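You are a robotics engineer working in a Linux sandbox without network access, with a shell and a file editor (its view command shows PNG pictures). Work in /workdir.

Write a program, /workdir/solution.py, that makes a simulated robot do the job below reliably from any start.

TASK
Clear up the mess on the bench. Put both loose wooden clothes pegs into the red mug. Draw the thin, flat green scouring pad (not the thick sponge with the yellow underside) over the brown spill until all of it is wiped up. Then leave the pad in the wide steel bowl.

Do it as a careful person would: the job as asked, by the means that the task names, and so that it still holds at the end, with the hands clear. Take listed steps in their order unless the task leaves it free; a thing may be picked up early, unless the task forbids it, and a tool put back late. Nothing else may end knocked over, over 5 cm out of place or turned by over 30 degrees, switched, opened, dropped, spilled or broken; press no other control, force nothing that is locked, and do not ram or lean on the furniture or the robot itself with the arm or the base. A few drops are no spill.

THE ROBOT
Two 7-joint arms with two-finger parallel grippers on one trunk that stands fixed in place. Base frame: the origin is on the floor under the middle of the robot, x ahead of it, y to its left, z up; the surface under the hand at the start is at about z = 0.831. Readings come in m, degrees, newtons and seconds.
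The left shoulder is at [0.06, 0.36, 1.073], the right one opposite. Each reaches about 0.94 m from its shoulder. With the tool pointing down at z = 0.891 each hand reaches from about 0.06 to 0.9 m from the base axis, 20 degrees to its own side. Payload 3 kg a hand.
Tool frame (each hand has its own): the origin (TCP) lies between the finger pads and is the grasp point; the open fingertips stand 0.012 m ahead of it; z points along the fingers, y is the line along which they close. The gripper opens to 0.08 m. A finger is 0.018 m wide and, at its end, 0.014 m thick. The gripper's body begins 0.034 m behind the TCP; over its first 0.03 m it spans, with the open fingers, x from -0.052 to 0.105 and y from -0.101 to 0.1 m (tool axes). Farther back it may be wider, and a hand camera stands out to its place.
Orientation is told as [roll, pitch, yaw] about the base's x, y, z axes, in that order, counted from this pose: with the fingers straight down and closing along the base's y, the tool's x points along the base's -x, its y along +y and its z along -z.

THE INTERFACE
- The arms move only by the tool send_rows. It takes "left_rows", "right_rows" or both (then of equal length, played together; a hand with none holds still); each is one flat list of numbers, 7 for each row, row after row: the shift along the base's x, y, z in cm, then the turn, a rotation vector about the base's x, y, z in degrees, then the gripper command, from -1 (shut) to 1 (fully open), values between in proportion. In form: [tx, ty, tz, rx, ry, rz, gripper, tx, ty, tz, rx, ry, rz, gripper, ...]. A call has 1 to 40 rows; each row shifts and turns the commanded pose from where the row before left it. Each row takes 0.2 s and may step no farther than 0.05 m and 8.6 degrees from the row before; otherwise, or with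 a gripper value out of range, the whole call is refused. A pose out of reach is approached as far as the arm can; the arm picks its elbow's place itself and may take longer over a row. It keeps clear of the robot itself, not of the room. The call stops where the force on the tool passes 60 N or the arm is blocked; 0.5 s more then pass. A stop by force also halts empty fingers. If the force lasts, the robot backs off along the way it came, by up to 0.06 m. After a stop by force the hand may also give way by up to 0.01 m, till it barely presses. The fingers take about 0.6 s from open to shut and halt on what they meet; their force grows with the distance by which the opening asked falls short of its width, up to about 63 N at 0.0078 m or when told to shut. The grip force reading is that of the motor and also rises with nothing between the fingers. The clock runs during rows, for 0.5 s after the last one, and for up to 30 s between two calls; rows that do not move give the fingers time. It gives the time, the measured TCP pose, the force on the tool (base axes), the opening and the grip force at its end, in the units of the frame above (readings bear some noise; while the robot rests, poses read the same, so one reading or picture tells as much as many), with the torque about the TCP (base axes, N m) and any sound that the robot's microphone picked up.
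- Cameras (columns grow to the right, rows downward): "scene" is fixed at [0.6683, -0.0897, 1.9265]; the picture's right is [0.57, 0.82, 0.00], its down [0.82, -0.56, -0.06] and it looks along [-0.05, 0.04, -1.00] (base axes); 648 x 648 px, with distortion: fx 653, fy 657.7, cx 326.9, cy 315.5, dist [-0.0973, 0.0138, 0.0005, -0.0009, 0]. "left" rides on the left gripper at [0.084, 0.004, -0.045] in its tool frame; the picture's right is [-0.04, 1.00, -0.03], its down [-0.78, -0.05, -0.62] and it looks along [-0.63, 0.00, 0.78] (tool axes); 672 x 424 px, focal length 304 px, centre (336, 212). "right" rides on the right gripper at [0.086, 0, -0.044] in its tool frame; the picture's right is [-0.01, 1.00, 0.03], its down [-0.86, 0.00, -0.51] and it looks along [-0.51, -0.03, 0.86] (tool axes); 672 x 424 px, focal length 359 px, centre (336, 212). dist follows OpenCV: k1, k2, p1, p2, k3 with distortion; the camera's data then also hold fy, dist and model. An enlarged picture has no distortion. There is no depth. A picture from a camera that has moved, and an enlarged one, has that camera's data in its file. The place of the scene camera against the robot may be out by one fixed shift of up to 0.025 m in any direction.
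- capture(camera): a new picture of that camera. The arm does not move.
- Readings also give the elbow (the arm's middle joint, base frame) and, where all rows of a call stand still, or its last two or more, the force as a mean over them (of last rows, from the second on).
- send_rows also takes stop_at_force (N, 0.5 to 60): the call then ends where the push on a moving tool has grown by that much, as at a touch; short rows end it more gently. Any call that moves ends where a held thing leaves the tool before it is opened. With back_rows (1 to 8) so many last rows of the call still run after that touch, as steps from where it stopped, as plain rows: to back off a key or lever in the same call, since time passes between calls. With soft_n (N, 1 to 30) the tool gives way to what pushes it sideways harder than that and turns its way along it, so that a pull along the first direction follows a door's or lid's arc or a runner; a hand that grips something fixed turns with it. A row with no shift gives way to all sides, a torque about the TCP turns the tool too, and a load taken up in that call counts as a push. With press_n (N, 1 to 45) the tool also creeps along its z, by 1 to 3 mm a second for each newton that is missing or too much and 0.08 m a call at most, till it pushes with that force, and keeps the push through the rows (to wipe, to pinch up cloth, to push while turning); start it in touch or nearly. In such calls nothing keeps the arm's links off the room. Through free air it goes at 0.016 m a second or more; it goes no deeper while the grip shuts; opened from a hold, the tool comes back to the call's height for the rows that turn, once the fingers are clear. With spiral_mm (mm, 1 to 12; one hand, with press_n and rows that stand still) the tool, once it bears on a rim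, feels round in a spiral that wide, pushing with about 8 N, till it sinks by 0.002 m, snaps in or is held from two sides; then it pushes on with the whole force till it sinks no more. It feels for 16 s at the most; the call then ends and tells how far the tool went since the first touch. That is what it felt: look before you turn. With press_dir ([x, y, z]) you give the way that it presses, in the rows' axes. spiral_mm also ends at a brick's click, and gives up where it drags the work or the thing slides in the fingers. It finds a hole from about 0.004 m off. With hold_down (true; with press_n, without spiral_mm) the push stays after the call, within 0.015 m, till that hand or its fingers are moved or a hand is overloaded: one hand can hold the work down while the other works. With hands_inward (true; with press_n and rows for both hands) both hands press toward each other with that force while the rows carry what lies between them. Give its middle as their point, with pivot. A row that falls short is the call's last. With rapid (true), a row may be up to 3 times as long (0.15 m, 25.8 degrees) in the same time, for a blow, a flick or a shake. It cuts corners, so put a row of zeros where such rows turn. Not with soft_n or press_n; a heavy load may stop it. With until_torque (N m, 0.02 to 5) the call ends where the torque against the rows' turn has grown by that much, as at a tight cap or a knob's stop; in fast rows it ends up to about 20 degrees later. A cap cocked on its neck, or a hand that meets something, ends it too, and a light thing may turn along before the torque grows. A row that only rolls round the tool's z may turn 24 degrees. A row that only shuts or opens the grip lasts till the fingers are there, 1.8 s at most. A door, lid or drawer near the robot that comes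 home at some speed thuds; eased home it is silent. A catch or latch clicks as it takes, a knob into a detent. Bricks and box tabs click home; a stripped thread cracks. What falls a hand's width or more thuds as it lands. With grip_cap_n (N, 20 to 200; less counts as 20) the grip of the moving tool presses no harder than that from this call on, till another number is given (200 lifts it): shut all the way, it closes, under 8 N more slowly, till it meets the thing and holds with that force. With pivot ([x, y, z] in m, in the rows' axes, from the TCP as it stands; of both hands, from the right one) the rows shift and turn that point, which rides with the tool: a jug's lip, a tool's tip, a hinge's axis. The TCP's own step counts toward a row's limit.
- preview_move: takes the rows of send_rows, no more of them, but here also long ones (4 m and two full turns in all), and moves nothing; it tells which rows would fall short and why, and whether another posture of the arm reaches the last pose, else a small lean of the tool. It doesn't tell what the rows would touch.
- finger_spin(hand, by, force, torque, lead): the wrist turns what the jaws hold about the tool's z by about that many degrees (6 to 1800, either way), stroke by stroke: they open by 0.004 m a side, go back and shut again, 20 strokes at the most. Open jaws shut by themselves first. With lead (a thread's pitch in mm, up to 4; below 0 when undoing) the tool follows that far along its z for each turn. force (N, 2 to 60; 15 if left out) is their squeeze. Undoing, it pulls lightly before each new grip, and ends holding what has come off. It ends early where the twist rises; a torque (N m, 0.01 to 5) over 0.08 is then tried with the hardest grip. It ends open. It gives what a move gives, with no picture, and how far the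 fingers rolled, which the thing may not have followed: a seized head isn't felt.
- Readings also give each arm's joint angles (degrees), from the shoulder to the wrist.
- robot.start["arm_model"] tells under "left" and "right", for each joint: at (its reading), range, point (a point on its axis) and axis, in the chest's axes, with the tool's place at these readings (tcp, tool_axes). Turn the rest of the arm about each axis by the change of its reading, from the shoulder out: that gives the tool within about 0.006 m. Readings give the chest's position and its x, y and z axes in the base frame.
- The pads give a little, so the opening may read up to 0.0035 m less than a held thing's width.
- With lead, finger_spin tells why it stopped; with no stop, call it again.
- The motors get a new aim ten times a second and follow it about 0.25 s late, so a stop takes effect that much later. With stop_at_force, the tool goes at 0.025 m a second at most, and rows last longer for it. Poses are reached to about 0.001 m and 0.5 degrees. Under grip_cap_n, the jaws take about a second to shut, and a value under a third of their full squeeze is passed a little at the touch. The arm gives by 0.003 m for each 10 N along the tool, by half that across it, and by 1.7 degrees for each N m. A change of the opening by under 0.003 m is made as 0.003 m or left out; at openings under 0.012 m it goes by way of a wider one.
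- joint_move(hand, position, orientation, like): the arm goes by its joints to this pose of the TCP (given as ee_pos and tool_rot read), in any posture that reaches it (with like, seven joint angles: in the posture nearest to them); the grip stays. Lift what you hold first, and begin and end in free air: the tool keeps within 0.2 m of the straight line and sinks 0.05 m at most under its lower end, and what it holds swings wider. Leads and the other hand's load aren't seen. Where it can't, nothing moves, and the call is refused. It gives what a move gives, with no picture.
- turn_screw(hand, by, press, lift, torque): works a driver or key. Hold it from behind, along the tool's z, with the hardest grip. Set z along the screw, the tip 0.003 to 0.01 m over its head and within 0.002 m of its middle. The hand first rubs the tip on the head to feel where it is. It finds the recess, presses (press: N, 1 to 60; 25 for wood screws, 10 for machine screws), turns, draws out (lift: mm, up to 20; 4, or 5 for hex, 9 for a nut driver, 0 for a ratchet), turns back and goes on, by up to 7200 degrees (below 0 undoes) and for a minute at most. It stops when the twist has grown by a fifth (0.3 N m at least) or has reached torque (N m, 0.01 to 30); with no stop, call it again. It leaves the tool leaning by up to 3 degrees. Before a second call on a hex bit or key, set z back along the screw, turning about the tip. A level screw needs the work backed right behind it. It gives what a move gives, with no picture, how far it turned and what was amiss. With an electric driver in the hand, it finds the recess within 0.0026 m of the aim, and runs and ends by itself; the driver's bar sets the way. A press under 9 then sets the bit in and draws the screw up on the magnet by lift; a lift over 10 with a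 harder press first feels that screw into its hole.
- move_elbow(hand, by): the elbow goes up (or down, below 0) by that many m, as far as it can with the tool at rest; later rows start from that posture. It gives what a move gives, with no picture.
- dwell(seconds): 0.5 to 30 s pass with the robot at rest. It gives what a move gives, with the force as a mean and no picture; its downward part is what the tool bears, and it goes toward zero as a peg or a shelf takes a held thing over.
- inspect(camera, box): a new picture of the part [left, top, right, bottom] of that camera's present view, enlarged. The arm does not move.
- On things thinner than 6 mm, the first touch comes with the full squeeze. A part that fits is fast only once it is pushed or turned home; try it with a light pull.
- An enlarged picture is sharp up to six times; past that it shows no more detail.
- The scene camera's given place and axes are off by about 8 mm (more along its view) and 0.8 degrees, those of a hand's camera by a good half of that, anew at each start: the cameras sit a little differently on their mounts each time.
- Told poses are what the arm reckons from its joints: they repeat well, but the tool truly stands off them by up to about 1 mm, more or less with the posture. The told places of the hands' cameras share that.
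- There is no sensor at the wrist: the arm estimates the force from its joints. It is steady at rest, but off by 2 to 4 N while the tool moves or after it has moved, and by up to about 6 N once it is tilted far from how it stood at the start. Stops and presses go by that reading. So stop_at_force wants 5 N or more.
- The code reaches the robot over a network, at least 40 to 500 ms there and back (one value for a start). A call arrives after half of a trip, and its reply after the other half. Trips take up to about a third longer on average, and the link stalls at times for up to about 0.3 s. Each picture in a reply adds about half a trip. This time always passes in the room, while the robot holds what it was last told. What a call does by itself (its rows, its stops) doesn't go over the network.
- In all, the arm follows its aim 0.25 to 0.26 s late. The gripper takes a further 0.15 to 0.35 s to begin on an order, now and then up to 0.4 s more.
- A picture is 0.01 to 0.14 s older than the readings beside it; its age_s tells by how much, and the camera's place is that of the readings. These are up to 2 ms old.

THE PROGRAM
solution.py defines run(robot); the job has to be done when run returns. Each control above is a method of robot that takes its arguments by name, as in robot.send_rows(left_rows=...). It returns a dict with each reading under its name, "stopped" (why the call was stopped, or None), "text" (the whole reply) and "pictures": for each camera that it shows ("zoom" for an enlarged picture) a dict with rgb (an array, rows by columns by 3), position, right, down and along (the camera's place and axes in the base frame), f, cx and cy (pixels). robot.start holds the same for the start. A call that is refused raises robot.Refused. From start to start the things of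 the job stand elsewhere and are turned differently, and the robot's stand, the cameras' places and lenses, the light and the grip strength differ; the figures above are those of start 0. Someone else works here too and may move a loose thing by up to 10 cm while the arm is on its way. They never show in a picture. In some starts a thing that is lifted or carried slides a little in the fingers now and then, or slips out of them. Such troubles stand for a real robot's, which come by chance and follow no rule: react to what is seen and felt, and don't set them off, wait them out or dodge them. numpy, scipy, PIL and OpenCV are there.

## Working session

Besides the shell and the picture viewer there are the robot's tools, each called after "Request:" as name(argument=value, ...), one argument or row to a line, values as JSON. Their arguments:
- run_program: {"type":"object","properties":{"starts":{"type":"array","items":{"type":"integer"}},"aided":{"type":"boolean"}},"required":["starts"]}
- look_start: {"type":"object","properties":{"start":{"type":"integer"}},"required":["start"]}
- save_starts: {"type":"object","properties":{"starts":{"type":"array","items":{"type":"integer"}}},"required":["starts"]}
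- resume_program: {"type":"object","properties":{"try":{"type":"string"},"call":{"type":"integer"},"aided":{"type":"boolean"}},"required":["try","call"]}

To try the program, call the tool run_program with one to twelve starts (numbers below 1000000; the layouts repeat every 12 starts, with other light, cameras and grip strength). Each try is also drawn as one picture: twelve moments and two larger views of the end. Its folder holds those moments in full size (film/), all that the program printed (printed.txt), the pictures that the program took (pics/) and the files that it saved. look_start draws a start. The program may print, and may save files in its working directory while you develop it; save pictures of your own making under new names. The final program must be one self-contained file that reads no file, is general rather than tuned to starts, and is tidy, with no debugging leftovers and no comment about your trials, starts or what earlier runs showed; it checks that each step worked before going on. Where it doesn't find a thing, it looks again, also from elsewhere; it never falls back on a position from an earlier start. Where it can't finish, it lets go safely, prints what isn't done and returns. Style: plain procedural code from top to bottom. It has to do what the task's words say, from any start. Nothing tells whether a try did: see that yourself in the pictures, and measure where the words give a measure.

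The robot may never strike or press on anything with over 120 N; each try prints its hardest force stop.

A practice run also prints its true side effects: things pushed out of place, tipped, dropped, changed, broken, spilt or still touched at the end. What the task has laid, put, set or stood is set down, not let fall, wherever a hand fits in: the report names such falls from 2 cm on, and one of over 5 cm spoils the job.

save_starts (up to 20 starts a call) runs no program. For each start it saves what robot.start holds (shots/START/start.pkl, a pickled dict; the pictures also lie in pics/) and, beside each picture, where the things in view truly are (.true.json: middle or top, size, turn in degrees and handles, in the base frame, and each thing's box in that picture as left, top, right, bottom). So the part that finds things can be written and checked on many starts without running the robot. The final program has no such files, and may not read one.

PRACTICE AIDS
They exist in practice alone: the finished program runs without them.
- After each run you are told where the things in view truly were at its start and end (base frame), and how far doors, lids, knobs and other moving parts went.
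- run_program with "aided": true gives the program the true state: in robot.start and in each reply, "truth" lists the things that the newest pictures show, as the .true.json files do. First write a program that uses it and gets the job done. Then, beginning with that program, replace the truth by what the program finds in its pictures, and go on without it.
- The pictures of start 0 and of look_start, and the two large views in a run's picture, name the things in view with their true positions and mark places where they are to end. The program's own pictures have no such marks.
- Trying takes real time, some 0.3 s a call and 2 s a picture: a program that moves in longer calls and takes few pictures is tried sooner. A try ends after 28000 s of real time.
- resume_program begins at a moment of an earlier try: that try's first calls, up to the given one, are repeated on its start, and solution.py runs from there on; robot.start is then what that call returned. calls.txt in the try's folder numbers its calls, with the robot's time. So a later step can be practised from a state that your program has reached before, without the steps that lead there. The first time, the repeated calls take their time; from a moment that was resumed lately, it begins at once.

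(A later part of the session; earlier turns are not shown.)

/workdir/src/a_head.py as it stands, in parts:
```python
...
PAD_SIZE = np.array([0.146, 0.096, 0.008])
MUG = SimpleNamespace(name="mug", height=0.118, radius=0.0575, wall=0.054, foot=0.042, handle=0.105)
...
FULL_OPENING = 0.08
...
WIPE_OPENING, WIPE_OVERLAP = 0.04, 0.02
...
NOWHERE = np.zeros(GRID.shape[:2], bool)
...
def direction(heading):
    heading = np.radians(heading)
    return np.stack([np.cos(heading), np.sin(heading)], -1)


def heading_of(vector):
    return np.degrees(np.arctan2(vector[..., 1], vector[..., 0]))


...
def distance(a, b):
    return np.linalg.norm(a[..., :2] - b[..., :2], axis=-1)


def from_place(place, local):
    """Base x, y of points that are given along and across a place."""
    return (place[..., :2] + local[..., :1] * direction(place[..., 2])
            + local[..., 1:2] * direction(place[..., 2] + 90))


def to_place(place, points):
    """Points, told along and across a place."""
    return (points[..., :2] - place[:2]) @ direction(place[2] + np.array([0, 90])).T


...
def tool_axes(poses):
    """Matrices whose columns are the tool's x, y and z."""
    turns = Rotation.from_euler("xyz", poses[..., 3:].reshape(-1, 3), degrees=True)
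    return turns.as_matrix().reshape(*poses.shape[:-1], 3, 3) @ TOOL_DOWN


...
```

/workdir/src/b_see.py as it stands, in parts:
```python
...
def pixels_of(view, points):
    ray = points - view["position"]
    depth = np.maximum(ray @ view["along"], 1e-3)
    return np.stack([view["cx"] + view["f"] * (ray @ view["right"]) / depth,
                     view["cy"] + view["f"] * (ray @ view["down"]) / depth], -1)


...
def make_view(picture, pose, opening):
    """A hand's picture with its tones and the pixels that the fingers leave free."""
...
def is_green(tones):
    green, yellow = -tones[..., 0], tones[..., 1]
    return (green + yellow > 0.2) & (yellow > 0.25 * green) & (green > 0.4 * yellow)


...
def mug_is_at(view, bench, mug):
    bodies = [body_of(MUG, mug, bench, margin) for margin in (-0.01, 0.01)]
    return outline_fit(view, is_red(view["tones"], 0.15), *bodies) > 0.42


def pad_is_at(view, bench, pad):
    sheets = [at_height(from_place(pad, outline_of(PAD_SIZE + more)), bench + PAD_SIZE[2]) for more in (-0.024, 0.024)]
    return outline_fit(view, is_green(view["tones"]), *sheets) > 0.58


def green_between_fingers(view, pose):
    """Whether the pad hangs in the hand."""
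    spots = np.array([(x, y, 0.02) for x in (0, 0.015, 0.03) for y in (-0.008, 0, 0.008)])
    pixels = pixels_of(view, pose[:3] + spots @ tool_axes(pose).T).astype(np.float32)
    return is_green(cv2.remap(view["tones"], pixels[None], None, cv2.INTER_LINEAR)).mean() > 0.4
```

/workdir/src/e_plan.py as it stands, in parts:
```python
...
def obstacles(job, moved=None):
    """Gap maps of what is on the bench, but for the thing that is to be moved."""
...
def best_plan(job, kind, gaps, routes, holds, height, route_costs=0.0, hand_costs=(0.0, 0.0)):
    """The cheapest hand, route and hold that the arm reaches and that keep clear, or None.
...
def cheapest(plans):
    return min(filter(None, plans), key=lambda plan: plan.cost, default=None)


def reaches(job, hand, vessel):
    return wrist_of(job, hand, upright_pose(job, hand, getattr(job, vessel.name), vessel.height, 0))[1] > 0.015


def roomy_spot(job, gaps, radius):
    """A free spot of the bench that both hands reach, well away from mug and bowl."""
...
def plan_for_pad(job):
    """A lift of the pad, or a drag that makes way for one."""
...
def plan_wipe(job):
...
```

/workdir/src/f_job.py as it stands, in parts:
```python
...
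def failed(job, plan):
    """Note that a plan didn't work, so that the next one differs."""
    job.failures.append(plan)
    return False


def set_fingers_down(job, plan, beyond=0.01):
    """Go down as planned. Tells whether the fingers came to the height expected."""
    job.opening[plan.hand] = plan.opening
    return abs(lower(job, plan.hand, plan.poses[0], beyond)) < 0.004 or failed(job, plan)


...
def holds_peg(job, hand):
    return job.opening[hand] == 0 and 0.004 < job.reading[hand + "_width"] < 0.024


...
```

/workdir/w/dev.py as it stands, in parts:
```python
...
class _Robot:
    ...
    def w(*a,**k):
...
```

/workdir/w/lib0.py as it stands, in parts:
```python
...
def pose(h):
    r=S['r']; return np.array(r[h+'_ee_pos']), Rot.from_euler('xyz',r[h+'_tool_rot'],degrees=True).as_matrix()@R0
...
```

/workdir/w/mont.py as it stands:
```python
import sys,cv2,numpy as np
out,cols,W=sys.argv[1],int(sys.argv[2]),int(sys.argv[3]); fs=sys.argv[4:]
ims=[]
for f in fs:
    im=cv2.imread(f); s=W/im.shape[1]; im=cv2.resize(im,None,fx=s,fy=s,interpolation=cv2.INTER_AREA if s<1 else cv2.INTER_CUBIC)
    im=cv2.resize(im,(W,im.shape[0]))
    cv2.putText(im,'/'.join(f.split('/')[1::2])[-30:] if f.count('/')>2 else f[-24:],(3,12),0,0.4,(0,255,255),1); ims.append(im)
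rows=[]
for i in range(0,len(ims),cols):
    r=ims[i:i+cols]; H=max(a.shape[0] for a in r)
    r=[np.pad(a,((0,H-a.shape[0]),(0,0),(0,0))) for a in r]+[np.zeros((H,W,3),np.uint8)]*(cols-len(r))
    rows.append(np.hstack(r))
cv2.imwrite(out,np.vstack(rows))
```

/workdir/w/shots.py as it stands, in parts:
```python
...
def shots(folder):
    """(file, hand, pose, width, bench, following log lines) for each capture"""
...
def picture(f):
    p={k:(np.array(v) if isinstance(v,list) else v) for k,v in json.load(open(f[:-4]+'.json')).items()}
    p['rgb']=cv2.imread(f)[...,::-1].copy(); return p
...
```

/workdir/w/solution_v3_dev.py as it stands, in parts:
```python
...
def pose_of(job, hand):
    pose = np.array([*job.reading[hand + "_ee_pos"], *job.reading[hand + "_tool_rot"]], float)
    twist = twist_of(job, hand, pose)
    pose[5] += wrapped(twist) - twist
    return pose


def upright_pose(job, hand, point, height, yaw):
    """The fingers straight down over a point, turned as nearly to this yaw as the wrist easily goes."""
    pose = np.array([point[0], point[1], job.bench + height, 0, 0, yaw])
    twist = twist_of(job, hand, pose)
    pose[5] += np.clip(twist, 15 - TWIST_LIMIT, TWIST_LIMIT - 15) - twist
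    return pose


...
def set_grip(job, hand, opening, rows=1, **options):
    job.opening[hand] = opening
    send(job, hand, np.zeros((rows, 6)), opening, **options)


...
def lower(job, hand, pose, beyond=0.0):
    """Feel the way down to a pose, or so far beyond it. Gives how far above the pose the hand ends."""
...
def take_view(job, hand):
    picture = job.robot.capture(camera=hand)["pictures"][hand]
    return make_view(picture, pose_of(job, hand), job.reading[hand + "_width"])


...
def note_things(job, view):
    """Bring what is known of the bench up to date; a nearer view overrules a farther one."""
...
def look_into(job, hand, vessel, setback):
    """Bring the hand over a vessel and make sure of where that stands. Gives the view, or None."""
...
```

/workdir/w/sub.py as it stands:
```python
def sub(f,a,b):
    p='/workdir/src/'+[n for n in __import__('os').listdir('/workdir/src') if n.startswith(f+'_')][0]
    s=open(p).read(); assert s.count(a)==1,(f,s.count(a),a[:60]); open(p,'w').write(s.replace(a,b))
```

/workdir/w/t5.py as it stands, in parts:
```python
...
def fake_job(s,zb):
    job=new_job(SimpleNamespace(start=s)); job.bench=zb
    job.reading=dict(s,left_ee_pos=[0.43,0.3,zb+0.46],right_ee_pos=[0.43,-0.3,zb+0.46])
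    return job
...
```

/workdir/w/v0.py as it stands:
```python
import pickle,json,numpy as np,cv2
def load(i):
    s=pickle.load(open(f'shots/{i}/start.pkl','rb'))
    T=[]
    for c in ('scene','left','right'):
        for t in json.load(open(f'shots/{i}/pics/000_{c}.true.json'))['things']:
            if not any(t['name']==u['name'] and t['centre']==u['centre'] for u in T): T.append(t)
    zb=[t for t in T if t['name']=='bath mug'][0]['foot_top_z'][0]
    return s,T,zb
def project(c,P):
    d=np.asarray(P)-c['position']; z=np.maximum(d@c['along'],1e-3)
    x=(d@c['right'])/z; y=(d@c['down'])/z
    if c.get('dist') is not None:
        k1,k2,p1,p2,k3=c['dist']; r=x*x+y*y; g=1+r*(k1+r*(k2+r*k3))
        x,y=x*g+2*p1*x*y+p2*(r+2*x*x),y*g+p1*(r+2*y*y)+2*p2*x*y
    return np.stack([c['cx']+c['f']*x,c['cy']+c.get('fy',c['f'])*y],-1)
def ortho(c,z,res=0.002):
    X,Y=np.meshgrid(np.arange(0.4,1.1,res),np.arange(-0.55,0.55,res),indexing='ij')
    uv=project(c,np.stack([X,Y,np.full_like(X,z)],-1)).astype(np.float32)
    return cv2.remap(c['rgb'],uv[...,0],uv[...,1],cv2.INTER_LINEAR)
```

```bash
cd /workdir && cat src/f_job.py; cat w/build.sh; cat w/x_drop.py
```

```text
# ---------------------------------------------------------------- handling things

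def failed(job, plan):
    """Note that a plan didn't work, so that the next one differs."""
    job.failures.append(plan)
    return False


def set_fingers_down(job, plan, beyond=0.01):
    """Go down as planned. Tells whether the fingers came to the height expected."""
    job.opening[plan.hand] = plan.opening
    return abs(lower(job, plan.hand, plan.poses[0], beyond)) < 0.004 or failed(job, plan)


def set_fingers_on_pad(job, plan):
    """Go down on the pad. Tells whether it is felt and seen to lie there still."""
    if not set_fingers_down(job, plan):
        return False
    return pad_is_at(take_view(job, plan.hand), job.bench, plan.place) or failed(job, plan)


def drag_pad(job, plan):
    """Press the fingertips on the pad and draw it along its route."""
    set_grip(job, plan.hand, plan.opening, rows=2, **pressing(job, DRAG_FORCE))
    follow(job, plan.hand, raised(plan.poses[1:], pose_of(job, plan.hand)[2]), 0.015, **pressing(job, DRAG_FORCE))


def slide(job, plan):
    """Slide a peg, or a vessel by its wall, slowly along its route."""
    if set_fingers_down(job, plan, beyond=0 if plan.kind in job.homes else 0.01):
        set_grip(job, plan.hand, 0.0, grip_cap_n=GRIP_FORCE)
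        z = pose_of(job, plan.hand)[2] + {"shift": 0.002, "press": -0.0015}.get(plan.kind, 0)
        if follow(job, plan.hand, raised(plan.poses, z), 0.005, stop_at_force=20):
            failed(job, plan)
        set_grip(job, plan.hand, min(plan.opening, 0.046))


def holds_peg(job, hand):
    return job.opening[hand] == 0 and 0.004 < job.reading[hand + "_width"] < 0.024


def grip_peg(job, plan):
    if not set_fingers_down(job, plan):
        return False
    set_grip(job, plan.hand, 0.0, grip_cap_n=GRIP_FORCE)
    if holds_peg(job, plan.hand):
        return True
    set_grip(job, plan.hand, plan.opening)
    return failed(job, plan)


def lay_peg_down(job, plan):
    """Lay the held peg where either hand can take it afresh."""
    gaps = obstacles(job)
    spot = np.array([*roomy_spot(job, gaps, PEG_SIZE[0] / 2), 0])
    holds = [(0, turn, plan.poses[0, 4], 0.04, 0) for turn in range(0, 360, 15)]
    down = best_plan(job, "lay", gaps, [[spot]], holds, 0,
                     hand_costs=[0 if hand == plan.hand else np.inf for hand in HANDS])
    lower(job, plan.hand, (down or plan).poses[0], beyond=0.01)
    set_grip(job, plan.hand, 0.04)


def release_in_mug(job, plan):
    """Lower the held peg into the mug as far as the hand goes, and let go. Tells whether that was done."""
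    hand = plan.hand
    if not look_into(job, hand, MUG, 0.01) or not holds_peg(job, hand):
        return False
    pose = upright_pose(job, hand, job.mug, MUG.height - 0.028, pose_of(job, hand)[5])
    overhang = to_place(plan.poses[0, [0, 1, 5]], plan.place)[0]
    pose[:2] -= 0.7 * overhang * direction(pose[5])
    if lower(job, hand, pose) > 0.012 or not holds_peg(job, hand):
        return False
    if not mug_is_at(take_view(job, hand), job.bench, job.mug):
        return False
    set_grip(job, hand, 0.028)
    return True


def pinch_pad(job, plan):
    """Pinch the pad up into a fold. Tells whether it hangs in the fingers."""
    hand = plan.hand
    set_grip(job, hand, FULL_OPENING, rows=3, grip_cap_n=200, **pressing(job, PINCH_FORCE))
    set_grip(job, hand, 0.0, rows=4, **pressing(job, PINCH_FORCE))
    follow(job, hand, raised(plan.poses[0], job.bench + PAD_HANG + 0.007), 0.02)
    if job.reading[hand + "_width"] > 0.0012 and green_between_fingers(take_view(job, hand), pose_of(job, hand)):
        return True
    let_pad_unfold(job, hand)
    return failed(job, plan)


def let_pad_unfold(job, hand):
    job.opening[hand] = FULL_OPENING
    send(job, hand, np.zeros((8, 6)), np.linspace(0.012, FULL_OPENING, 8))


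def release_in_bowl(job, plan):
    """Lay the held pad into the bowl, deeper if it clings to the fingers. Tells whether it is seen to lie there."""
    hand = plan.hand
    for height in PAD_HANG - 0.01 * np.arange(4):
        view = look_into(job, hand, BOWL, 0.06)
        if view and not green_between_fingers(view, pose_of(job, hand)):
            return green_in_bowl(view, job.bench, job.bowl) > 0.6 * PAD_SIZE[0] * PAD_SIZE[1]
        spot = job.bowl if view else plan.place
        if lower(job, hand, upright_pose(job, hand, spot, height, pose_of(job, hand)[5])) < 0.02:
            let_pad_unfold(job, hand)
    return False


def let_go(job):
    """Set down whatever a hand still holds."""
    for hand in HANDS:
        if job.opening[hand] == 0 and job.reading[hand + "_width"] > 0.001:
            follow(job, hand, raised(pose_of(job, hand), job.bench + FINGERTIP), 0.005, stop_at_force=9)
            set_grip(job, hand, 0.05)


def rest_of_spill(job, stain):
    """Look closely at where the spill was. Gives the cells that aren't seen to be clean."""
    tones, seen = top_view(look_closely(job, GRID[stain].mean(0)), job.bench)
    brown = without_specks(is_brown(tones, 0.1) & seen & (gap_map(stain) < 0.025), 0.00002)
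    return brown | without_specks(stain & (is_green(tones) | ~seen), 0.0001)


# ---------------------------------------------------------------- the steps of the job

def touch_bench(job):
    """Find the bench's height by touching a free spot."""
    for _ in range(3):
        if not survey(job):
            break
        gaps = obstacles(job)
        spot = np.array([*roomy_spot(job, gaps, 0.03), 0])
        plan = best_plan(job, "touch", gaps, [[spot]], [(0, turn, 0, 0.02, 0) for turn in range(0, 360, 30)], 0)
        if plan:
            job.opening[plan.hand] = plan.opening
            above = lower(job, plan.hand, plan.poses[0], beyond=0.04)
            if job.reading["stopped"] and above < 0.03:
                job.bench += above
                return True
            failed(job, plan)
    return False


def put_back(job, vessel):
    """Slide a vessel that was moved aside back to where it stood."""
    home = job.homes.get(vessel.name)
    for _ in range(3):
        if home is None or not survey(job) or distance(home, getattr(job, vessel.name)) < 0.025:
            return
        plan = come_over(job, plan_way_home, vessel)
        if plan:
            slide(job, plan)


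def seek_peg(job, missing):
    """A plan for the next peg, or None. One that is missing is sought from all sides, and then in the spill."""
    for lookouts in (1, len(LOOKOUTS)) if missing else (1,):
        if not survey(job, ["pegs"] if missing else [], lookouts):
            break
        plan = come_over(job, plan_for_pegs)
        if plan is None:
            for peg in job.pegs:
                note_things(job, look_closely(job, peg))
            plan = come_over(job, plan_for_pegs)
        if plan:
            return plan
    if missing and survey(job, ["spill"]):
        job.pegs = find_pegs_in_spill(look_closely(job, GRID[job.spill].mean(0)), job.bench, job.spill)
        return plan_for_pegs(job)
    return None


def clear_pegs(job):
    """Put the pegs into the mug. Tells whether they are all there."""
    in_mug, wood = 0, 0.0
    for _ in range(16):
        plan = seek_peg(job, missing=in_mug < PEG_COUNT)
        if plan is None:
            break
        if plan.kind in (MUG.name, BOWL.name):
            job.homes.setdefault(plan.kind, getattr(job, plan.kind))
        if plan.kind != "lift":
            slide(job, plan)
        elif grip_peg(job, plan):
            direct = reaches(job, plan.hand, MUG)
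            released = direct and release_in_mug(job, plan)
            if holds_peg(job, plan.hand):
                lay_peg_down(job, plan)
            elif direct:
                view = look_into(job, plan.hand, MUG, -0.008)
                before, wood = wood, wood_in_mug(view, job.bench, job.mug) if view else wood
                in_mug += wood > 0.0004 + (0 if released else before)
    cleared = in_mug >= PEG_COUNT and not job.pegs
    for vessel in (MUG, BOWL):
        put_back(job, vessel)
    return cleared


def wipe_spill(job):
    """Draw the pad over the spill until no brown is left. Tells whether it is gone."""
    if not survey(job, ["spill", "pad"]):
        return False
    note_things(job, look_closely(job, GRID[job.spill].mean(0)))
    stain = job.spill
    for _ in range(6):
        plan = come_over(job, plan_wipe)
        if plan and set_fingers_on_pad(job, plan):
            drag_pad(job, plan)
            job.spill = rest_of_spill(job, stain)
        if not job.spill.any() or not survey(job, ["pad"]):
            break
    return not job.spill.any()


def stow_pad(job):
    """Leave the pad in the bowl. Tells whether it lies there."""
    for _ in range(8):
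        if not survey(job, ["pad"]):
            break
        plan = come_over(job, plan_for_pad)
        if not plan or not set_fingers_on_pad(job, plan):
            continue
        if plan.kind == "drag":
            drag_pad(job, plan)
        elif pinch_pad(job, plan) and release_in_bowl(job, plan):
            return True
    return False


def run(robot):
    job = new_job(robot)
    open_steps = {"the pegs are not both in the mug": clear_pegs,
                  "the spill is not wiped up": wipe_spill,
                  "the pad is not in the bowl": stow_pad}
    try:
        if touch_bench(job):
            for lack, step in list(open_steps.items()):
                if step(job):
                    del open_steps[lack]
    except robot.Refused as refusal:
        print("The robot refused a move:", refusal)
    let_go(job)
    withdraw(job)
    print("Not done: " + "; ".join(open_steps) if open_steps else "Done.")
cd /workdir; cat src/[a-f]_*.py > solution.py; [ "$1" = final ] || cat $@ w/dev.py >> solution.py; python -c "import ast;ast.parse(open('solution.py').read())"; wc -l solution.py


_fly = fly
_left = {"peg": 2, "pad": 1}
def fly(job, hand, pose):
    here, width = pose_of(job, hand), job.reading[hand + "_width"]
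    kind = "pad" if distance(pose, job.bowl if job.bowl is not None else here + 9) < 0.12 else "peg"
    if job.opening[hand] == 0 and width > 0.001 and _left[kind] and distance(here, pose) > 0.08:
        _left[kind] -= 1
        rng = np.random.default_rng(int(job.reading["t"] * 1000))
        target = job.bowl if kind == "pad" else job.mug
        d = rng.uniform(0.115, 0.165) if kind == "pad" else rng.uniform(0.05, 0.10)
        spot = pose.copy()
        spot[:2] = target[:2] + d * direction(heading_of(here - np.r_[target, 0, 0, 0]))
        spot[2] = job.bench + (0.21 if kind == "pad" else 0.15)
        _fly(job, hand, spot)
        set_grip(job, hand, 0.08 if kind == "pad" else 0.03, rows=5)
        if kind == "pad":
            send(job, hand, np.array([[0, 0, 0.05, 0, 0, 0], [0] * 6, [0, 0, -0.04, 0, 0, 0], [0] * 6]), 0.08, rapid=True)
        set_grip(job, hand, 0.0)
        _out(f"DROP False {kind} d={d:.3f} w={job.reading[hand + '_width']}")
        job.reading["stopped"] = "slipped"
        return "slipped"
    return _fly(job, hand, pose)
```

```bash
cd /workdir && ls && ls -d */016* 2>/dev/null; cat w/lg.sh w/ev.sh w/raw.sh; cat w/shots.py w/t5.py w/dev.py w/sub.py
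```

```text
pics
runs
shots
solution.py
src
start0
w
runs/016_start0
runs/016_start10
runs/016_start3
runs/016_start4
runs/016_start5
runs/016_start9
# compact log: sh w/lg.sh folder
grep -v "find_\|^ *@\|^ *#\|^ *survey\|-> None$\|-> view$\|green_between" /workdir/runs/$1/log.txt | sed 's/note_things() -> None/nt/; s/\b0\././g; s/^ *//; s/ -> />/' | awk '/^nt/{last=$0;next}{if(last){print last;last=""} print}' 
# notable events: sh w/ev.sh 012
for d in /workdir/runs/$1_start*; do echo "== ${d##*/}: $(grep '^ *iou' $d/log.txt | sed 's/ *iou //' | tr '\n' ' ') wood $(grep wood_in $d/log.txt | sed 's/.*-> 0.00//' | tr '\n' ' ') green $(grep green_in $d/log.txt | sed 's/.*-> 0.0//' | tr '\n' ' ') rest $(grep rest_of $d/log.txt | sed 's/.*-> mask(//; s/cm2.*//' | tr '\n' ' ') costs $(grep -B1 -v 'plan_' $d/log.txt | grep -o '<[a-z]* [a-z]* c=[0-9]*\.[0-9]' | sed 's/<\(.\)[a-z]* \(.\)[a-z]* c=/\1\2/' | tr '\n' ' ')"
grep "False\|left the tool\|blocked\|Traceback\|Error\|look_into.*None\|lay_peg\|in_spill\|60 N" $d/log.txt | grep -v green_between | sed 's/\b0\././g; s/^ */  /; s/F\[.*STOP/STOP/; s/; the comm.*//' | cut -c1-170; done
# sh w/raw.sh folder from to
awk -v a=$2 -v b=$3 'match($0,/[#@][0-9]+ /){n=substr($0,RSTART+1,RLENGTH-2)+0} n>=a&&n<=b' /workdir/runs/$1/log.txt | grep -v "find_mug\|find_bowl\|find_pad" | sed 's/STOP stopped in row/STOP/; s/(\(left\|right\) hand): //; s/the force on the tool changed.*//; s/; the comm.*//; s/\b0\././g; s/note_things() -> None/nt/; s/^ *//; s/, / /g; s/stop_at_force/saf/; s/capture {.camera.: //' | cut -c1-210
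import re,glob,json,cv2,numpy as np
def shots(folder):
    """(file, hand, pose, width, bench, following log lines) for each capture"""
    files=[f for f in sorted(glob.glob(folder+'/pics/*.png')) if '/000_' not in f]
    L=open(folder+'/log.txt').read().split('\n'); st={}; out=[]; bench=0.831
    for i,l in enumerate(L):
        m=re.match(r' *#\d+ (\w) t=\S+ n=\d+ \[(.*?)\] \[(.*?)\] F\[.*?\] w=(\S+)',l)
        if m: st[m[1]]=(np.array([float(x) for x in m[2].split()+m[3].split(',')]),float(m[4]))
        m=re.match(r" *@\d+ capture \{'camera': '(\w+)'",l)
        if m and len(out)<len(files):
            nxt=[]
            for k in L[i+1:]:
                if re.match(' *[#@]',k): break
                nxt.append(k.strip())
            b=re.search(r'find_mug\((\S+)\)',' '.join(nxt))
            if b: bench=float(b[1])
            out.append(dict(file=files[len(out)],hand=m[1],pose=st[m[1][0]][0],width=st[m[1][0]][1],bench=bench,log=' | '.join(nxt)))
    return out
def picture(f):
    p={k:(np.array(v) if isinstance(v,list) else v) for k,v in json.load(open(f[:-4]+'.json')).items()}
    p['rgb']=cv2.imread(f)[...,::-1].copy(); return p
if __name__=='__main__':
    import sys
    print(' '.join(s['file'] for d in sys.argv[2:] for s in shots(d) if re.search(sys.argv[1],s['log'])))
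# offline: survey perception + planners
import sys,glob,time,pickle; sys.path.insert(0,'w')
import v0
exec(''.join(open(f).read() for f in sorted(glob.glob('src/[a-f]_*.py'))))
np.set_printoptions(suppress=True,linewidth=200,precision=3)
def truths(T):
    g=lambda n:[t for t in T if t['name']==n]
    m=g('bath mug')[0]; hd=m['yaw']+180
    mug=np.array([*(np.array(m['centre'][:2])-0.0235*direction(hd)),hd])
    p=g('scouring pad')[0]; k=np.array(p['corners']); e=k[0]-k[3]
    if np.linalg.norm(e)<0.12: e=k[1]-k[0]
    return mug,np.array(g('steel bowl')[0]['centre'][:2]),np.array([*p['centre'][:2],heading_of(e)]),[np.array([*t['centre'][:2],t['yaw']]) for t in g('clothes peg')]
def fake_job(s,zb):
    job=new_job(SimpleNamespace(start=s)); job.bench=zb
    job.reading=dict(s,left_ee_pos=[0.43,0.3,zb+0.46],right_ee_pos=[0.43,-0.3,zb+0.46])
    return job
def hidden_by_vessels(job,v): return np.any([NOWHERE]+[hidden_by(v,job.bench,a,b) for a,b in((MUG,job.mug),(BOWL,job.bowl)) if b is not None],0)
def show(p): return None if p is None else f'{p.kind} {p.hand} c={p.cost:.2f} o={p.opening:.3f} off={to_place(p.place,p.poses[0])[0]:.3f} turn={wrapped(p.poses[0,5]-p.place[2],180):.0f} pitch={p.poses[0,4]:.0f} yaw={p.poses[0,5]:.0f}>{p.poses[-1,5]:.0f}'
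if __name__=='__main__':
  for f in sorted(glob.glob('runs/*/survey.pkl')):
    i=int(f.split('start')[1].split('/')[0]); s,T,zb=v0.load(i); r=pickle.load(open(f,'rb'))
    job=fake_job(s,zb); t0=time.time()
    for h,c in zip(HANDS,r): note_things(job,make_view(c['pictures'][h],pose_of(job,h),0.08))
    mug,bowl,pad,pegs=truths(T); t1=time.time()
    a=plan_next_peg(job); t2=time.time(); P=job.pegs; job.pegs=[]; b=plan_wipe(job); t3=time.time()
    print(i,'err',*[round(distance(x,y)*1e3) for x,y in((job.mug,mug),(job.bowl,bowl),(job.pad,pad))],round(wrapped(job.mug[2]-mug[2])),[round(min(distance(p,t) for t in pegs)*1e3) if min(distance(p,t) for t in pegs)<0.03 else p for p in P],round(area(job.spill)*1e4),'|',show(a),'|',show(b),f'{t1-t0:.1f} {t2-t1:.1f} {t3-t2:.1f}')


# ---- development log
import time as _time, traceback as _tb
_log=[]; _depth=[0]
def _fmt(x):
    if isinstance(x,SimpleNamespace):
        if hasattr(x,'robot'): return ''
        if hasattr(x,'poses'): return f'<{x.kind} {x.hand} c={x.cost:.2f} o={x.opening:.3f} off={to_place(x.place,x.poses[0])[0]:.3f} turn={wrapped(x.poses[0,5]-x.place[2],180):.0f} {_fmt(x.poses[0])}{_fmt(x.poses[-1,:2]) if len(x.poses)>1 else str()}>'
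        return getattr(x,'name','ns')
    if isinstance(x,dict): return 'view'
    if isinstance(x,np.ndarray):
        if x.dtype==bool and x.ndim==2: return f'mask({area(x)*1e4:.1f}cm2 {_fmt(GRID[x].mean(0)) if x.any() else ""})'
        return '['+' '.join(f'{v:.3f}' if abs(v)<1.5 else f'{v:.0f}' for v in x.ravel()[:6])+']'
    if isinstance(x,float): return f'{x:.4f}'
    if isinstance(x,(list,tuple)): return '('+','.join(_fmt(v) for v in x)+')'
    return str(x)
def _out(s):
    with open('log.txt','a') as f: f.write(' '*_depth[0]+s+'\n')
class _Robot:
    def __init__(s,r): s.r=r; s.n=0; s.start=r.start; s.Refused=r.Refused
    def __getattr__(s,name):
        def call(**k):
            s.n+=1; r=getattr(s.r,name)(**k)
            if name=='send_rows':
                h='left' if 'left_rows' in k else 'right'
                _out(f"#{s.n} {h[0]} t={r['t']:.1f} n={len(k[h+'_rows'])//7} {_fmt(np.array(r[h+'_ee_pos']))} {r[h+'_tool_rot']} F{r[h+'_contact_force']} w={r[h+'_width']} g={r[h+'_grip_force']} j7={r[h+'_joint angles'][6]} {[a for a in k if 'rows' not in a] or ''} {'STOP '+r['stopped'] if r['stopped'] else ''}")
            else: _out(f'@{s.n} {name} {k}')
            return r
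        return call
def _wrap(name):
    fn=globals()[name]
    def w(*a,**k):
        _depth[0]+=1
        try: r=fn(*a,**k)
        finally: _depth[0]-=1
        extra=''
        if name=='note_things': j=a[0]; extra=f' mug{_fmt(j.mug)} bowl{_fmt(j.bowl)} pad{_fmt(j.pad)} {_fmt(j.spill)} pegs{_fmt(j.pegs)}'
        if name=='spill_is_gone': extra=' '+_fmt(a[0].spill)
        _out(f'{name}({" ".join(_fmt(x) for x in a[1:] if not isinstance(x,(dict,SimpleNamespace)) and not callable(x))}) -> {_fmt(r)}{extra}')
        return r
    globals()[name]=w
for _n in 'note_things find_mug find_bowl find_pad survey plan_for_pegs plan_for_pad plan_wipe lower look_into slide rest_of_spill green_between_fingers touch_bench drag_pad grip_peg lay_peg_down release_in_mug wood_in_mug clear_pegs spill_is_gone wipe_spill holds_pad pinch_pad release_in_bowl green_in_bowl find_pegs_in_spill stow_pad'.split():
    if _n in globals(): _wrap(_n)
_fo=outline_fit
def outline_fit(view,c,p,q):
    r=_fo(view,c,p,q); _out(f"iou {'mug' if len(p)>40 else 'pad'} {r:.2f}"); return r
_run=run
def run(robot):
    try: _run(_Robot(robot))
    except Exception: _out(_tb.format_exc()); raise
def sub(f,a,b):
    p='/workdir/src/'+[n for n in __import__('os').listdir('/workdir/src') if n.startswith(f+'_')][0]
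    s=open(p).read(); assert s.count(a)==1,(f,s.count(a),a[:60]); open(p,'w').write(s.replace(a,b))
```

```bash
cd /workdir && for s in 0 10; do echo == $s; sh w/lg.sh 016_start$s | awk '/DROP False pad/{f=1} f' | cut -c1-200 | head -34; done
```

```text
== 0
DROP False pad d=.154 w=.0
green_in_bowl(.8315 [.724 -.380 .000])>.0000
release_in_bowl()>False
nt mug[.620 .222 140] bowl[.716 -.376 .000] pad[.629 -.233 -28] mask(.0cm2 ) pegs()
plan_for_pad()><drag left c=7.37 o=.040 off=-.035 turn=-30 [.598 -.216 .853 .000 -17 -58][.598 -.016]>
nt mug[.620 .222 140] bowl[.716 -.376 .000] pad[.629 -.233 -28] mask(.0cm2 ) pegs()
plan_for_pad()><drag left c=7.13 o=.040 off=-.035 turn=-30 [.598 -.216 .853 .000 -17 -58][.598 -.016]>
lower(left [.598 -.216 .853 .000 -17 -58] .0100)>-.0013
iou pad .23
nt mug[.620 .222 140] bowl[.714 -.376 .000] pad[.628 -.231 -28] mask(.0cm2 ) pegs()
plan_for_pad()><drag right c=8.78 o=.040 off=-.035 turn=-15 [.597 -.215 .853 .000 -17 -43][.597 -.015]>
nt mug[.620 .222 140] bowl[.714 -.376 .000] pad[.628 -.231 -28] mask(.0cm2 ) pegs()
plan_for_pad()><drag right c=8.78 o=.040 off=-.035 turn=-15 [.597 -.215 .853 .000 -17 -43][.597 -.015]>
lower(right [.597 -.215 .853 .000 -17 -43] .0100)>-.0014
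iou pad .42
nt mug[.620 .222 140] bowl[.712 -.374 .000] pad[.628 -.231 -28] mask(.0cm2 ) pegs()
plan_for_pad()><drag left c=10.79 o=.040 off=-.035 turn=0 [.597 -.214 .853 .000 -17 -28][.597 -.014]>
nt mug[.620 .222 140] bowl[.712 -.374 .000] pad[.628 -.231 -28] mask(.0cm2 ) pegs()
plan_for_pad()><drag left c=11.04 o=.040 off=-.035 turn=0 [.597 -.214 .853 .000 -17 -28][.597 -.014]>
lower(left [.597 -.214 .853 .000 -17 -28] .0100)>-.0014
iou pad .12
nt mug[.620 .222 140] bowl[.716 -.376 .000] pad[.628 -.230 -28] mask(.0cm2 ) pegs()
plan_for_pad()><drag right c=12.30 o=.040 off=-.050 turn=0 [.584 -.207 .852 .000 .000 -28][.584 -.007]>
nt mug[.620 .222 140] bowl[.716 -.376 .000] pad[.634 -.230 -29] mask(.0cm2 ) pegs()
plan_for_pad()><drag right c=12.60 o=.040 off=-.050 turn=0 [.590 -.206 .852 .000 -9 -29][.590 -.006]>
lower(right [.590 -.206 .852 .000 -9 -29] .0100)>-.0004
iou pad .32
nt mug[.620 .222 140] bowl[.714 -.376 .000] pad[.627 -.230 -28] mask(.0cm2 ) pegs()
plan_for_pad()><drag right c=13.76 o=.040 off=-.050 turn=-15 [.583 -.206 .852 .000 .000 -43][.583 -.006]>
nt mug[.620 .222 140] bowl[.714 -.376 .000] pad[.632 -.230 -29] mask(.0cm2 ) pegs()
plan_for_pad()><drag right c=14.32 o=.040 off=-.050 turn=-15 [.588 -.206 .852 .000 .000 -44][.588 -.006]>
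lower(right [.588 -.206 .852 .000 .000 -44] .0100)>.0002
iou pad .49
nt mug[.620 .222 140] bowl[.714 -.376 .000] pad[.627 -.229 -28] mask(.0cm2 ) pegs()
== 10
DROP False pad d=.160 w=.0
green_in_bowl(.8301 [.716 -.294 .000])>.0000
release_in_bowl()>False
nt mug[.626 .274 128] bowl[.714 -.284 .000] pad[.740 -.134 14] mask(.0cm2 ) pegs()
stow_pad()>False
```

```bash
cd /workdir && F0=$(python w/shots.py 'iou pad 0\.[1-5]' runs/016_start0); echo $F0; F1=$(ls runs/016_start10/pics/*.png | tail -2); python w/mont.py w/m.png 3 448 $(echo $F0 | cut -d' ' -f1-4) $F1
```

```text
runs/016_start0/pics/215_left.png runs/016_start0/pics/227_right.png runs/016_start0/pics/239_left.png runs/016_start0/pics/251_right.png runs/016_start0/pics/262_right.png runs/016_start0/pics/274_left.png runs/016_start0/pics/287_left.png
```

View /workdir/w/m.png

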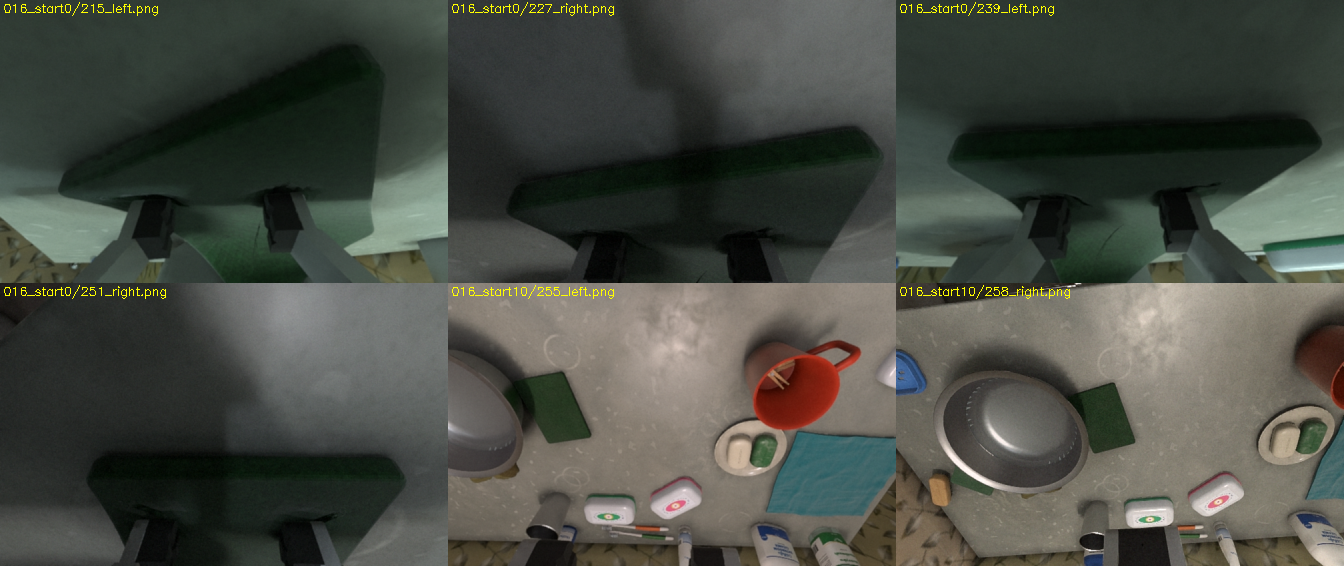

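```bash
cd /workdir && cat > w/t12.py <<'E'
import sys; sys.path.insert(0,'w')
from t5 import *
from shots import *
for d in sorted(glob.glob('runs/01[0-6]_start*')):
    try: S=shots(d)
    except Exception as e: continue
    o=[]
    for s in S:
        if 'green_between' in s['log']:
            v=make_view(picture(s['file']),s['pose'],s['width']); pose=s['pose']
            spots = np.array([(x, y, 0.02) for x in (0, 0.015, 0.03) for y in (-0.008, 0, 0.008)])
            px = pixels_of(v, pose[:3] + spots @ tool_axes(pose).T).astype(np.float32)
            t=cv2.remap(v["tones"], px[None], None, cv2.INTER_LINEAR)[0]
            o.append(f"w{s['width']*1e3:.1f}:{is_green(t).mean():.1f}/{np.median(t[:,1]-t[:,0]):.2f}")
    if o: print(d[5:],*o)
E
python w/t12.py; grep -h "iou pad" runs/01[3-6]*/log.txt | awk '{printf "%s ",$3}'
```

```text
010_start11 w3.0:0.9/0.33 w79.9:0.0/-0.02
010_start3 w3.1:1.0/0.51 w80.1:0.0/-0.03
010_start4 w2.8:1.0/0.97 w80.0:0.0/-0.06
010_start5 w2.6:0.8/0.33 w80.0:0.0/-0.05
012_start60 w7.0:1.0/0.74 w7.0:1.0/0.83 w80.0:0.0/-0.06
012_start61 w6.4:0.8/0.66 w6.4:0.8/0.60 w79.4:0.0/-0.05
012_start62 w3.8:1.0/0.95 w3.8:1.0/1.03 w79.7:0.0/-0.08
012_start63 w4.7:1.0/0.56 w4.7:1.0/0.60 w79.9:0.0/-0.03
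012_start64 w3.0:0.8/0.36 w3.0:1.0/0.37 w80.2:0.0/-0.05
012_start65 w5.0:1.0/1.10 w5.0:1.0/0.97 w80.0:0.0/-0.05
012_start66 w3.2:1.0/0.63 w3.2:1.0/0.61 w80.0:0.0/-0.06
012_start67 w6.4:1.0/0.77 w6.4:1.0/0.92 w79.5:0.0/-0.01
012_start68 w2.8:0.8/0.61 w2.8:1.0/0.65 w80.0:0.0/-0.06
012_start69 w7.5:0.9/0.55 w7.5:0.9/0.72 w79.9:0.0/-0.02
012_start70 w6.2:1.0/0.72 w6.2:0.9/0.72 w79.8:0.0/-0.04
012_start71 w3.1:0.9/0.60 w3.1:0.9/0.54 w79.9:0.0/-0.05
016_start0 w2.5:1.0/0.75 w0.0:0.0/-0.04
016_start10 w3.2:0.8/0.55 w0.0:0.0/-0.04
016_start3 w3.1:0.8/0.53 w0.0:0.0/-0.00 w3.1:0.7/0.63 w3.1:0.8/0.35 w80.1:0.1/-0.01
016_start4 w2.6:1.0/0.89 w0.0:0.0/-0.05
016_start5 w2.6:0.8/0.96 w0.0:0.2/-0.00 w6.9:0.9/0.43 w6.9:0.9/0.33 w79.8:0.0/-0.02
016_start9 w4.0:1.0/1.05 w0.0:0.2/-0.03 w4.3:0.9/0.33 w4.3:1.0/0.36 w79.9:0.0/-0.02
1.00 1.00 0.23 0.42 0.12 0.32 0.49 0.58 0.57 1.00 0.99 1.00 1.00 1.00 1.00 1.00 0.98 0.95 0.93 0.97 1.00 1.00 
```

```bash
cd /workdir && cp -r src w/src_v4 && cat > w/e1.py <<'E'
import sys; sys.path.insert(0,'w')
from sub import sub
sub('b','''def is_green(tones):
    green, yellow = -tones[..., 0], tones[..., 1]
    return (green + yellow > 0.2) & (yellow > 0.25 * green) & (green > 0.4 * yellow)''','''def is_green(tones, least=0.2):
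    green, yellow = -tones[..., 0], tones[..., 1]
    return (green + yellow > least) & (yellow > 0.25 * green) & (green > 0.4 * yellow)''')
sub('f','''    """Go down on the pad. Tells whether it is felt and seen to lie there still."""
    if not set_fingers_down(job, plan):
        return False
    return pad_is_at(take_view(job, plan.hand), job.bench, plan.place) or failed(job, plan)
''','''    """Go down on the pad. Tells whether it is felt there, and seen in the hand's shade or found there twice."""
    found_twice = any(distance(failure.place, plan.place) < 0.015 for failure in job.failures)
    if not set_fingers_down(job, plan):
        return False
    return found_twice or pad_is_at(take_view(job, plan.hand), job.bench, plan.place) or failed(job, plan)
''')
sub('f','''    hand = plan.hand
    if not look_into(job, hand, MUG, 0.01) or not holds_peg(job, hand):
        return False
    pose = upright_pose(job, hand, job.mug, MUG.height - 0.028, pose_of(job, hand)[5])
    overhang = to_place(plan.poses[0, [0, 1, 5]], plan.place)[0]
    pose[:2] -= 0.7 * overhang * direction(pose[5])
    if lower(job, hand, pose) > 0.012 or not holds_peg(job, hand):
        return False
    if not mug_is_at(take_view(job, hand), job.bench, job.mug):
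        return False
    set_grip(job, hand, 0.028)
    return True
''','''    hand, earlier = plan.hand, None
    overhang = to_place(plan.poses[0, [0, 1, 5]], plan.place)[0]
    for _ in range(3):
        if not look_into(job, hand, MUG, 0.01) or not holds_peg(job, hand) or not reaches(job, hand, MUG):
            break
        found_twice, earlier = earlier is not None and distance(earlier, job.mug) < 0.01, job.mug
        pose = upright_pose(job, hand, job.mug, MUG.height - 0.028, pose_of(job, hand)[5])
        pose[:2] -= 0.7 * overhang * direction(pose[5])
        inside = lower(job, hand, pose) < 0.012 and holds_peg(job, hand)
        if inside and (found_twice or mug_is_at(take_view(job, hand), job.bench, job.mug)):
            set_grip(job, hand, 0.028)
            return True
    return False


def holds_pad(job, hand):
    return job.opening[hand] == 0 and job.reading[hand + "_width"] > 0.0012
''')
sub('f','''    if job.reading[hand + "_width"] > 0.0012 and green_between_fingers(take_view(job, hand), pose_of(job, hand)):
''','''    if holds_pad(job, hand):
''')
sub('f','''        if view and not green_between_fingers(view, pose_of(job, hand)):''','''        if view and not holds_pad(job, hand) and not green_between_fingers(view, pose_of(job, hand)):''')
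sub('f','''        if job.opening[hand] == 0 and job.reading[hand + "_width"] > 0.001:''','''        if holds_peg(job, hand) or holds_pad(job, hand):''')
# holds with a shift across
sub('e','''    A route is a run of places that the thing passes. A hold is: shift along the thing,
    yaw against it, pitch, opening and cost. The fingertips are this high above the bench.''','''    A route is a run of places that the thing passes. A hold is: shift along and across the thing,
    yaw against it, pitch, opening and cost. The fingertips are this high above the bench.''')
sub('e','''    along, turn, pitch, opening, hold_costs = np.array(holds, float).T
    routes = np.array(routes, float)[:, None]
''','''    routes, holds = np.array(routes, float)[:, None], np.array(holds, float)
    turn, pitch, opening, hold_costs = holds[:, 2:].T
''')
sub('e','''routes[..., :2] + along[:, None, None] * direction(routes[..., 2])''','''from_place(routes, holds[:, None, :2])''')
sub('e','''        holds += [(along, skew + flip, pitch, opening, cost), (along, skew + flip, pitch, opening - 0.01, cost + 0.7)]''','''        holds += [(along, 0, skew + flip, pitch, opening - less, cost + 70 * less) for less in (0, 0.01)]''')
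sub('e','''[(0, turn, 0, FULL_OPENING, 0) for''','''[(0, 0, turn, 0, FULL_OPENING, 0) for''')
sub('e','''[(along, turn, pitch, 0, (along / 0.02)''','''[(along, 0, turn, pitch, 0, (along / 0.02)''')
sub('e','''[(vessel.wall, turn, 0, 0.046, 0)''','''[(vessel.wall, 0, turn, 0, 0.046, 0)''')
sub('e','''    return cheapest([lift, plan_pad_drag(job, gaps, routes, costs + 3.5)])


def plan_pad_drag(job, gaps, routes, costs):
    holds = [(along, turn, pitch, WIPE_OPENING, (along / 0.035) ** 2 + 2 * (pitch / 34) ** 2) for along, turn, pitch
             in product((0, -0.02, 0.02, -0.035, 0.035, -0.05, 0.05), range(0, 360, 15), (0, -9, -17, 17, 30))
             if abs(along) + 0.035 * abs(direction(turn)[1]) < PAD_SIZE[0] / 2 - 0.012]
    return best_plan(job, "drag", gaps, routes, holds, PAD_SIZE[2], costs)
''','''    return cheapest([lift, best_plan(job, "drag", gaps, routes, pad_holds((0, -0.03, 0.03)), PAD_SIZE[2], costs + 3.5)])
''')
sub('e','''def plan_pad_lift(job, gaps, pad):''','''def pad_holds(shifts_across):
    """The ways to set both fingertips on the pad."""
    holds = []
    for along, across, turn, pitch in product((0, -0.02, 0.02, -0.035, 0.035, -0.05, 0.05), shifts_across,
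                                              range(0, 360, 15), (0, -9, -17, 17, 30)):
        if (np.abs([along, across]) + 0.035 * np.abs(direction(turn + 90)) < PAD_SIZE[:2] / 2 - (0.012, 0.008)).all():
            cost = (along / 0.035) ** 2 + (across / 0.02) ** 2 + 2 * (pitch / 34) ** 2
            holds.append((along, across, turn, pitch, WIPE_OPENING, cost))
    return holds


def plan_pad_lift(job, gaps, pad):''')
sub('e','''    return plan_pad_drag(job, gaps, routes, costs)
''','''    return best_plan(job, "drag", gaps, routes, pad_holds((0,)), PAD_SIZE[2], costs)
''')
sub('f','''[(0, turn, plan.poses[0, 4], 0.04, 0)''','''[(0, 0, turn, plan.poses[0, 4], 0.04, 0)''')
sub('f','''[(0, turn, 0, 0.02, 0) for''','''[(0, 0, turn, 0, 0.02, 0) for''')
E
python w/e1.py && cat w/t10.py | head -40
```

```text
import sys; sys.path.insert(0,'w')
from t5 import *
from shots import *
for d in sorted(glob.glob('runs/012_*')):
    S=shots(d)[2:4]; job=fake_job(v0.load(0)[0],S[0]['bench'])
    for s in S: note_things(job,make_view(picture(s['file']),s['pose'],s['width']))
    print(d[-2:],end=': ')
    for _ in range(7):
        t=time.time(); p=plan_for_pegs(job)
        if not p: break
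        mv=p.poses[-1,:2]-p.poses[0,:2]
        print(f"{p.kind} {p.hand[0]} ({p.place[0]:.2f},{p.place[1]:.2f}) c{p.cost:.1f} t{wrapped(p.poses[0,5]-p.place[2],180):.0f} p{p.poses[0,4]:.0f}"+(f" by({mv[0]:.2f},{mv[1]:.2f})" if mv.any() else '')+f" {time.time()-t:.0f}s",end=' | ')
        if p.kind in('mug','bowl'): setattr(job,p.kind,getattr(job,p.kind)+(*mv,0)); continue
        job.pegs=[q for q in job.pegs if distance(q,p.place)>0.001]
        if p.kind!='lift': job.pegs.append(np.array([*(p.place[:2]+mv),p.poses[0,5] if p.kind=='shift' else p.place[2]]))
    print(job.pegs)
```

```bash
cd /workdir && cat > w/t13.py <<'E'
import sys; sys.path.insert(0,'w')
from t5 import *
from shots import *
from multiprocessing import Pool
def one(d):
    S=shots(d)[2:4]; job=fake_job(v0.load(0)[0],S[0]['bench'])
    for s in S: note_things(job,make_view(picture(s['file']),s['pose'],s['width']))
    job.pegs=[]; t=time.time(); w=plan_wipe(job); o=[f'{d[-2:]} wipe c{w.cost:.1f} {time.time()-t:.0f}s:']
    park=roomy_spot(job,obstacles(job,job.pad),0.07); job.spill=NOWHERE
    h=heading_of(park-job.bowl[:2])
    for dh,r,a in ((0,0.145,90),(0,0.17,45),(0,0.17,0),(-30,0.15,80),(30,0.15,100)):
        job.pad=np.array([*(job.bowl[:2]+r*direction(h+dh)),h+dh+a]); t=time.time(); p=plan_for_pad(job)
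        o.append('NONE' if not p else f'{p.kind[0]}{p.hand[0]} c{p.cost:.0f} {to_place(p.place,p.poses[0])*1e3//1} p{p.poses[0,4]:.0f} {time.time()-t:.0f}s')
    return ' | '.join(o)
with Pool(4) as P: print('\n'.join(P.map(one,sorted(glob.glob('runs/012_*')))))
E
OMP_NUM_THREADS=1 OPENBLAS_NUM_THREADS=1 python w/t13.py
```

```text
60 wipe c0.9 1s: | NONE | dl c7 [34. -1.] p-17 0s | dl c6 [34. -1.] p-9 1s | NONE | dl c10 [-20. -31.] p-17 1s
61 wipe c0.7 1s: | NONE | dr c7 [35.  0.] p-17 1s | dl c6 [35.  0.] p-9 1s | NONE | dl c10 [-20. -30.] p-17 1s
62 wipe c1.2 1s: | NONE | dl c7 [34. -1.] p-17 1s | dl c6 [35.  0.] p-9 1s | NONE | dl c11 [-21. -30.] p-17 1s
63 wipe c1.0 1s: | NONE | dl c7 [35. -1.] p-17 1s | dl c6 [34. -1.] p-9 0s | NONE | dl c10 [-20. -30.] p-17 1s
64 wipe c1.1 1s: | NONE | dl c7 [34.  0.] p-17 1s | dl c6 [35.  0.] p-9 1s | dl c10 [ 19. -31.] p-17 1s | dl c10 [-21. -30.] p-17 1s
65 wipe c3.9 1s: | NONE | dl c7 [34. -1.] p-17 0s | dr c6 [35. -1.] p-9 0s | NONE | dl c10 [-20. -31.] p-17 0s
66 wipe c0.5 1s: | NONE | dl c7 [35.  0.] p-17 1s | dl c6 [35. -1.] p-9 1s | NONE | dl c10 [-20. -31.] p-17 1s
67 wipe c1.1 0s: | NONE | dl c8 [34. -1.] p-17 1s | dl c6 [35. -1.] p-9 1s | dl c10 [ 19. -30.] p-17 1s | dl c15 [-21. -30.] p-17 1s
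68 wipe c1.3 1s: | NONE | dl c7 [35. -1.] p-17 1s | dl c6 [34. -1.] p-9 1s | dl c10 [ 20. -30.] p-17 1s | dl c10 [-21. -30.] p-17 0s
69 wipe c4.5 1s: | NONE | dl c10 [34.  0.] p-17 1s | dl c8 [34. -1.] p-9 0s | dl c11 [ 20. -30.] p-17 1s | dl c11 [-21. -31.] p-17 0s
70 wipe c0.7 1s: | NONE | dl c7 [35.  0.] p-17 1s | dl c6 [35.  0.] p-9 1s | dl c10 [ 20. -30.] p-17 1s | dl c10 [-20. -31.] p-17 1s
71 wipe c1.1 1s: | NONE | dl c8 [19. -1.] p-17 1s | dl c6 [34. -1.] p-9 0s | dl c10 [ 19. -30.] p-17 0s | dl c15 [-21. -30.] p-17 0s
```

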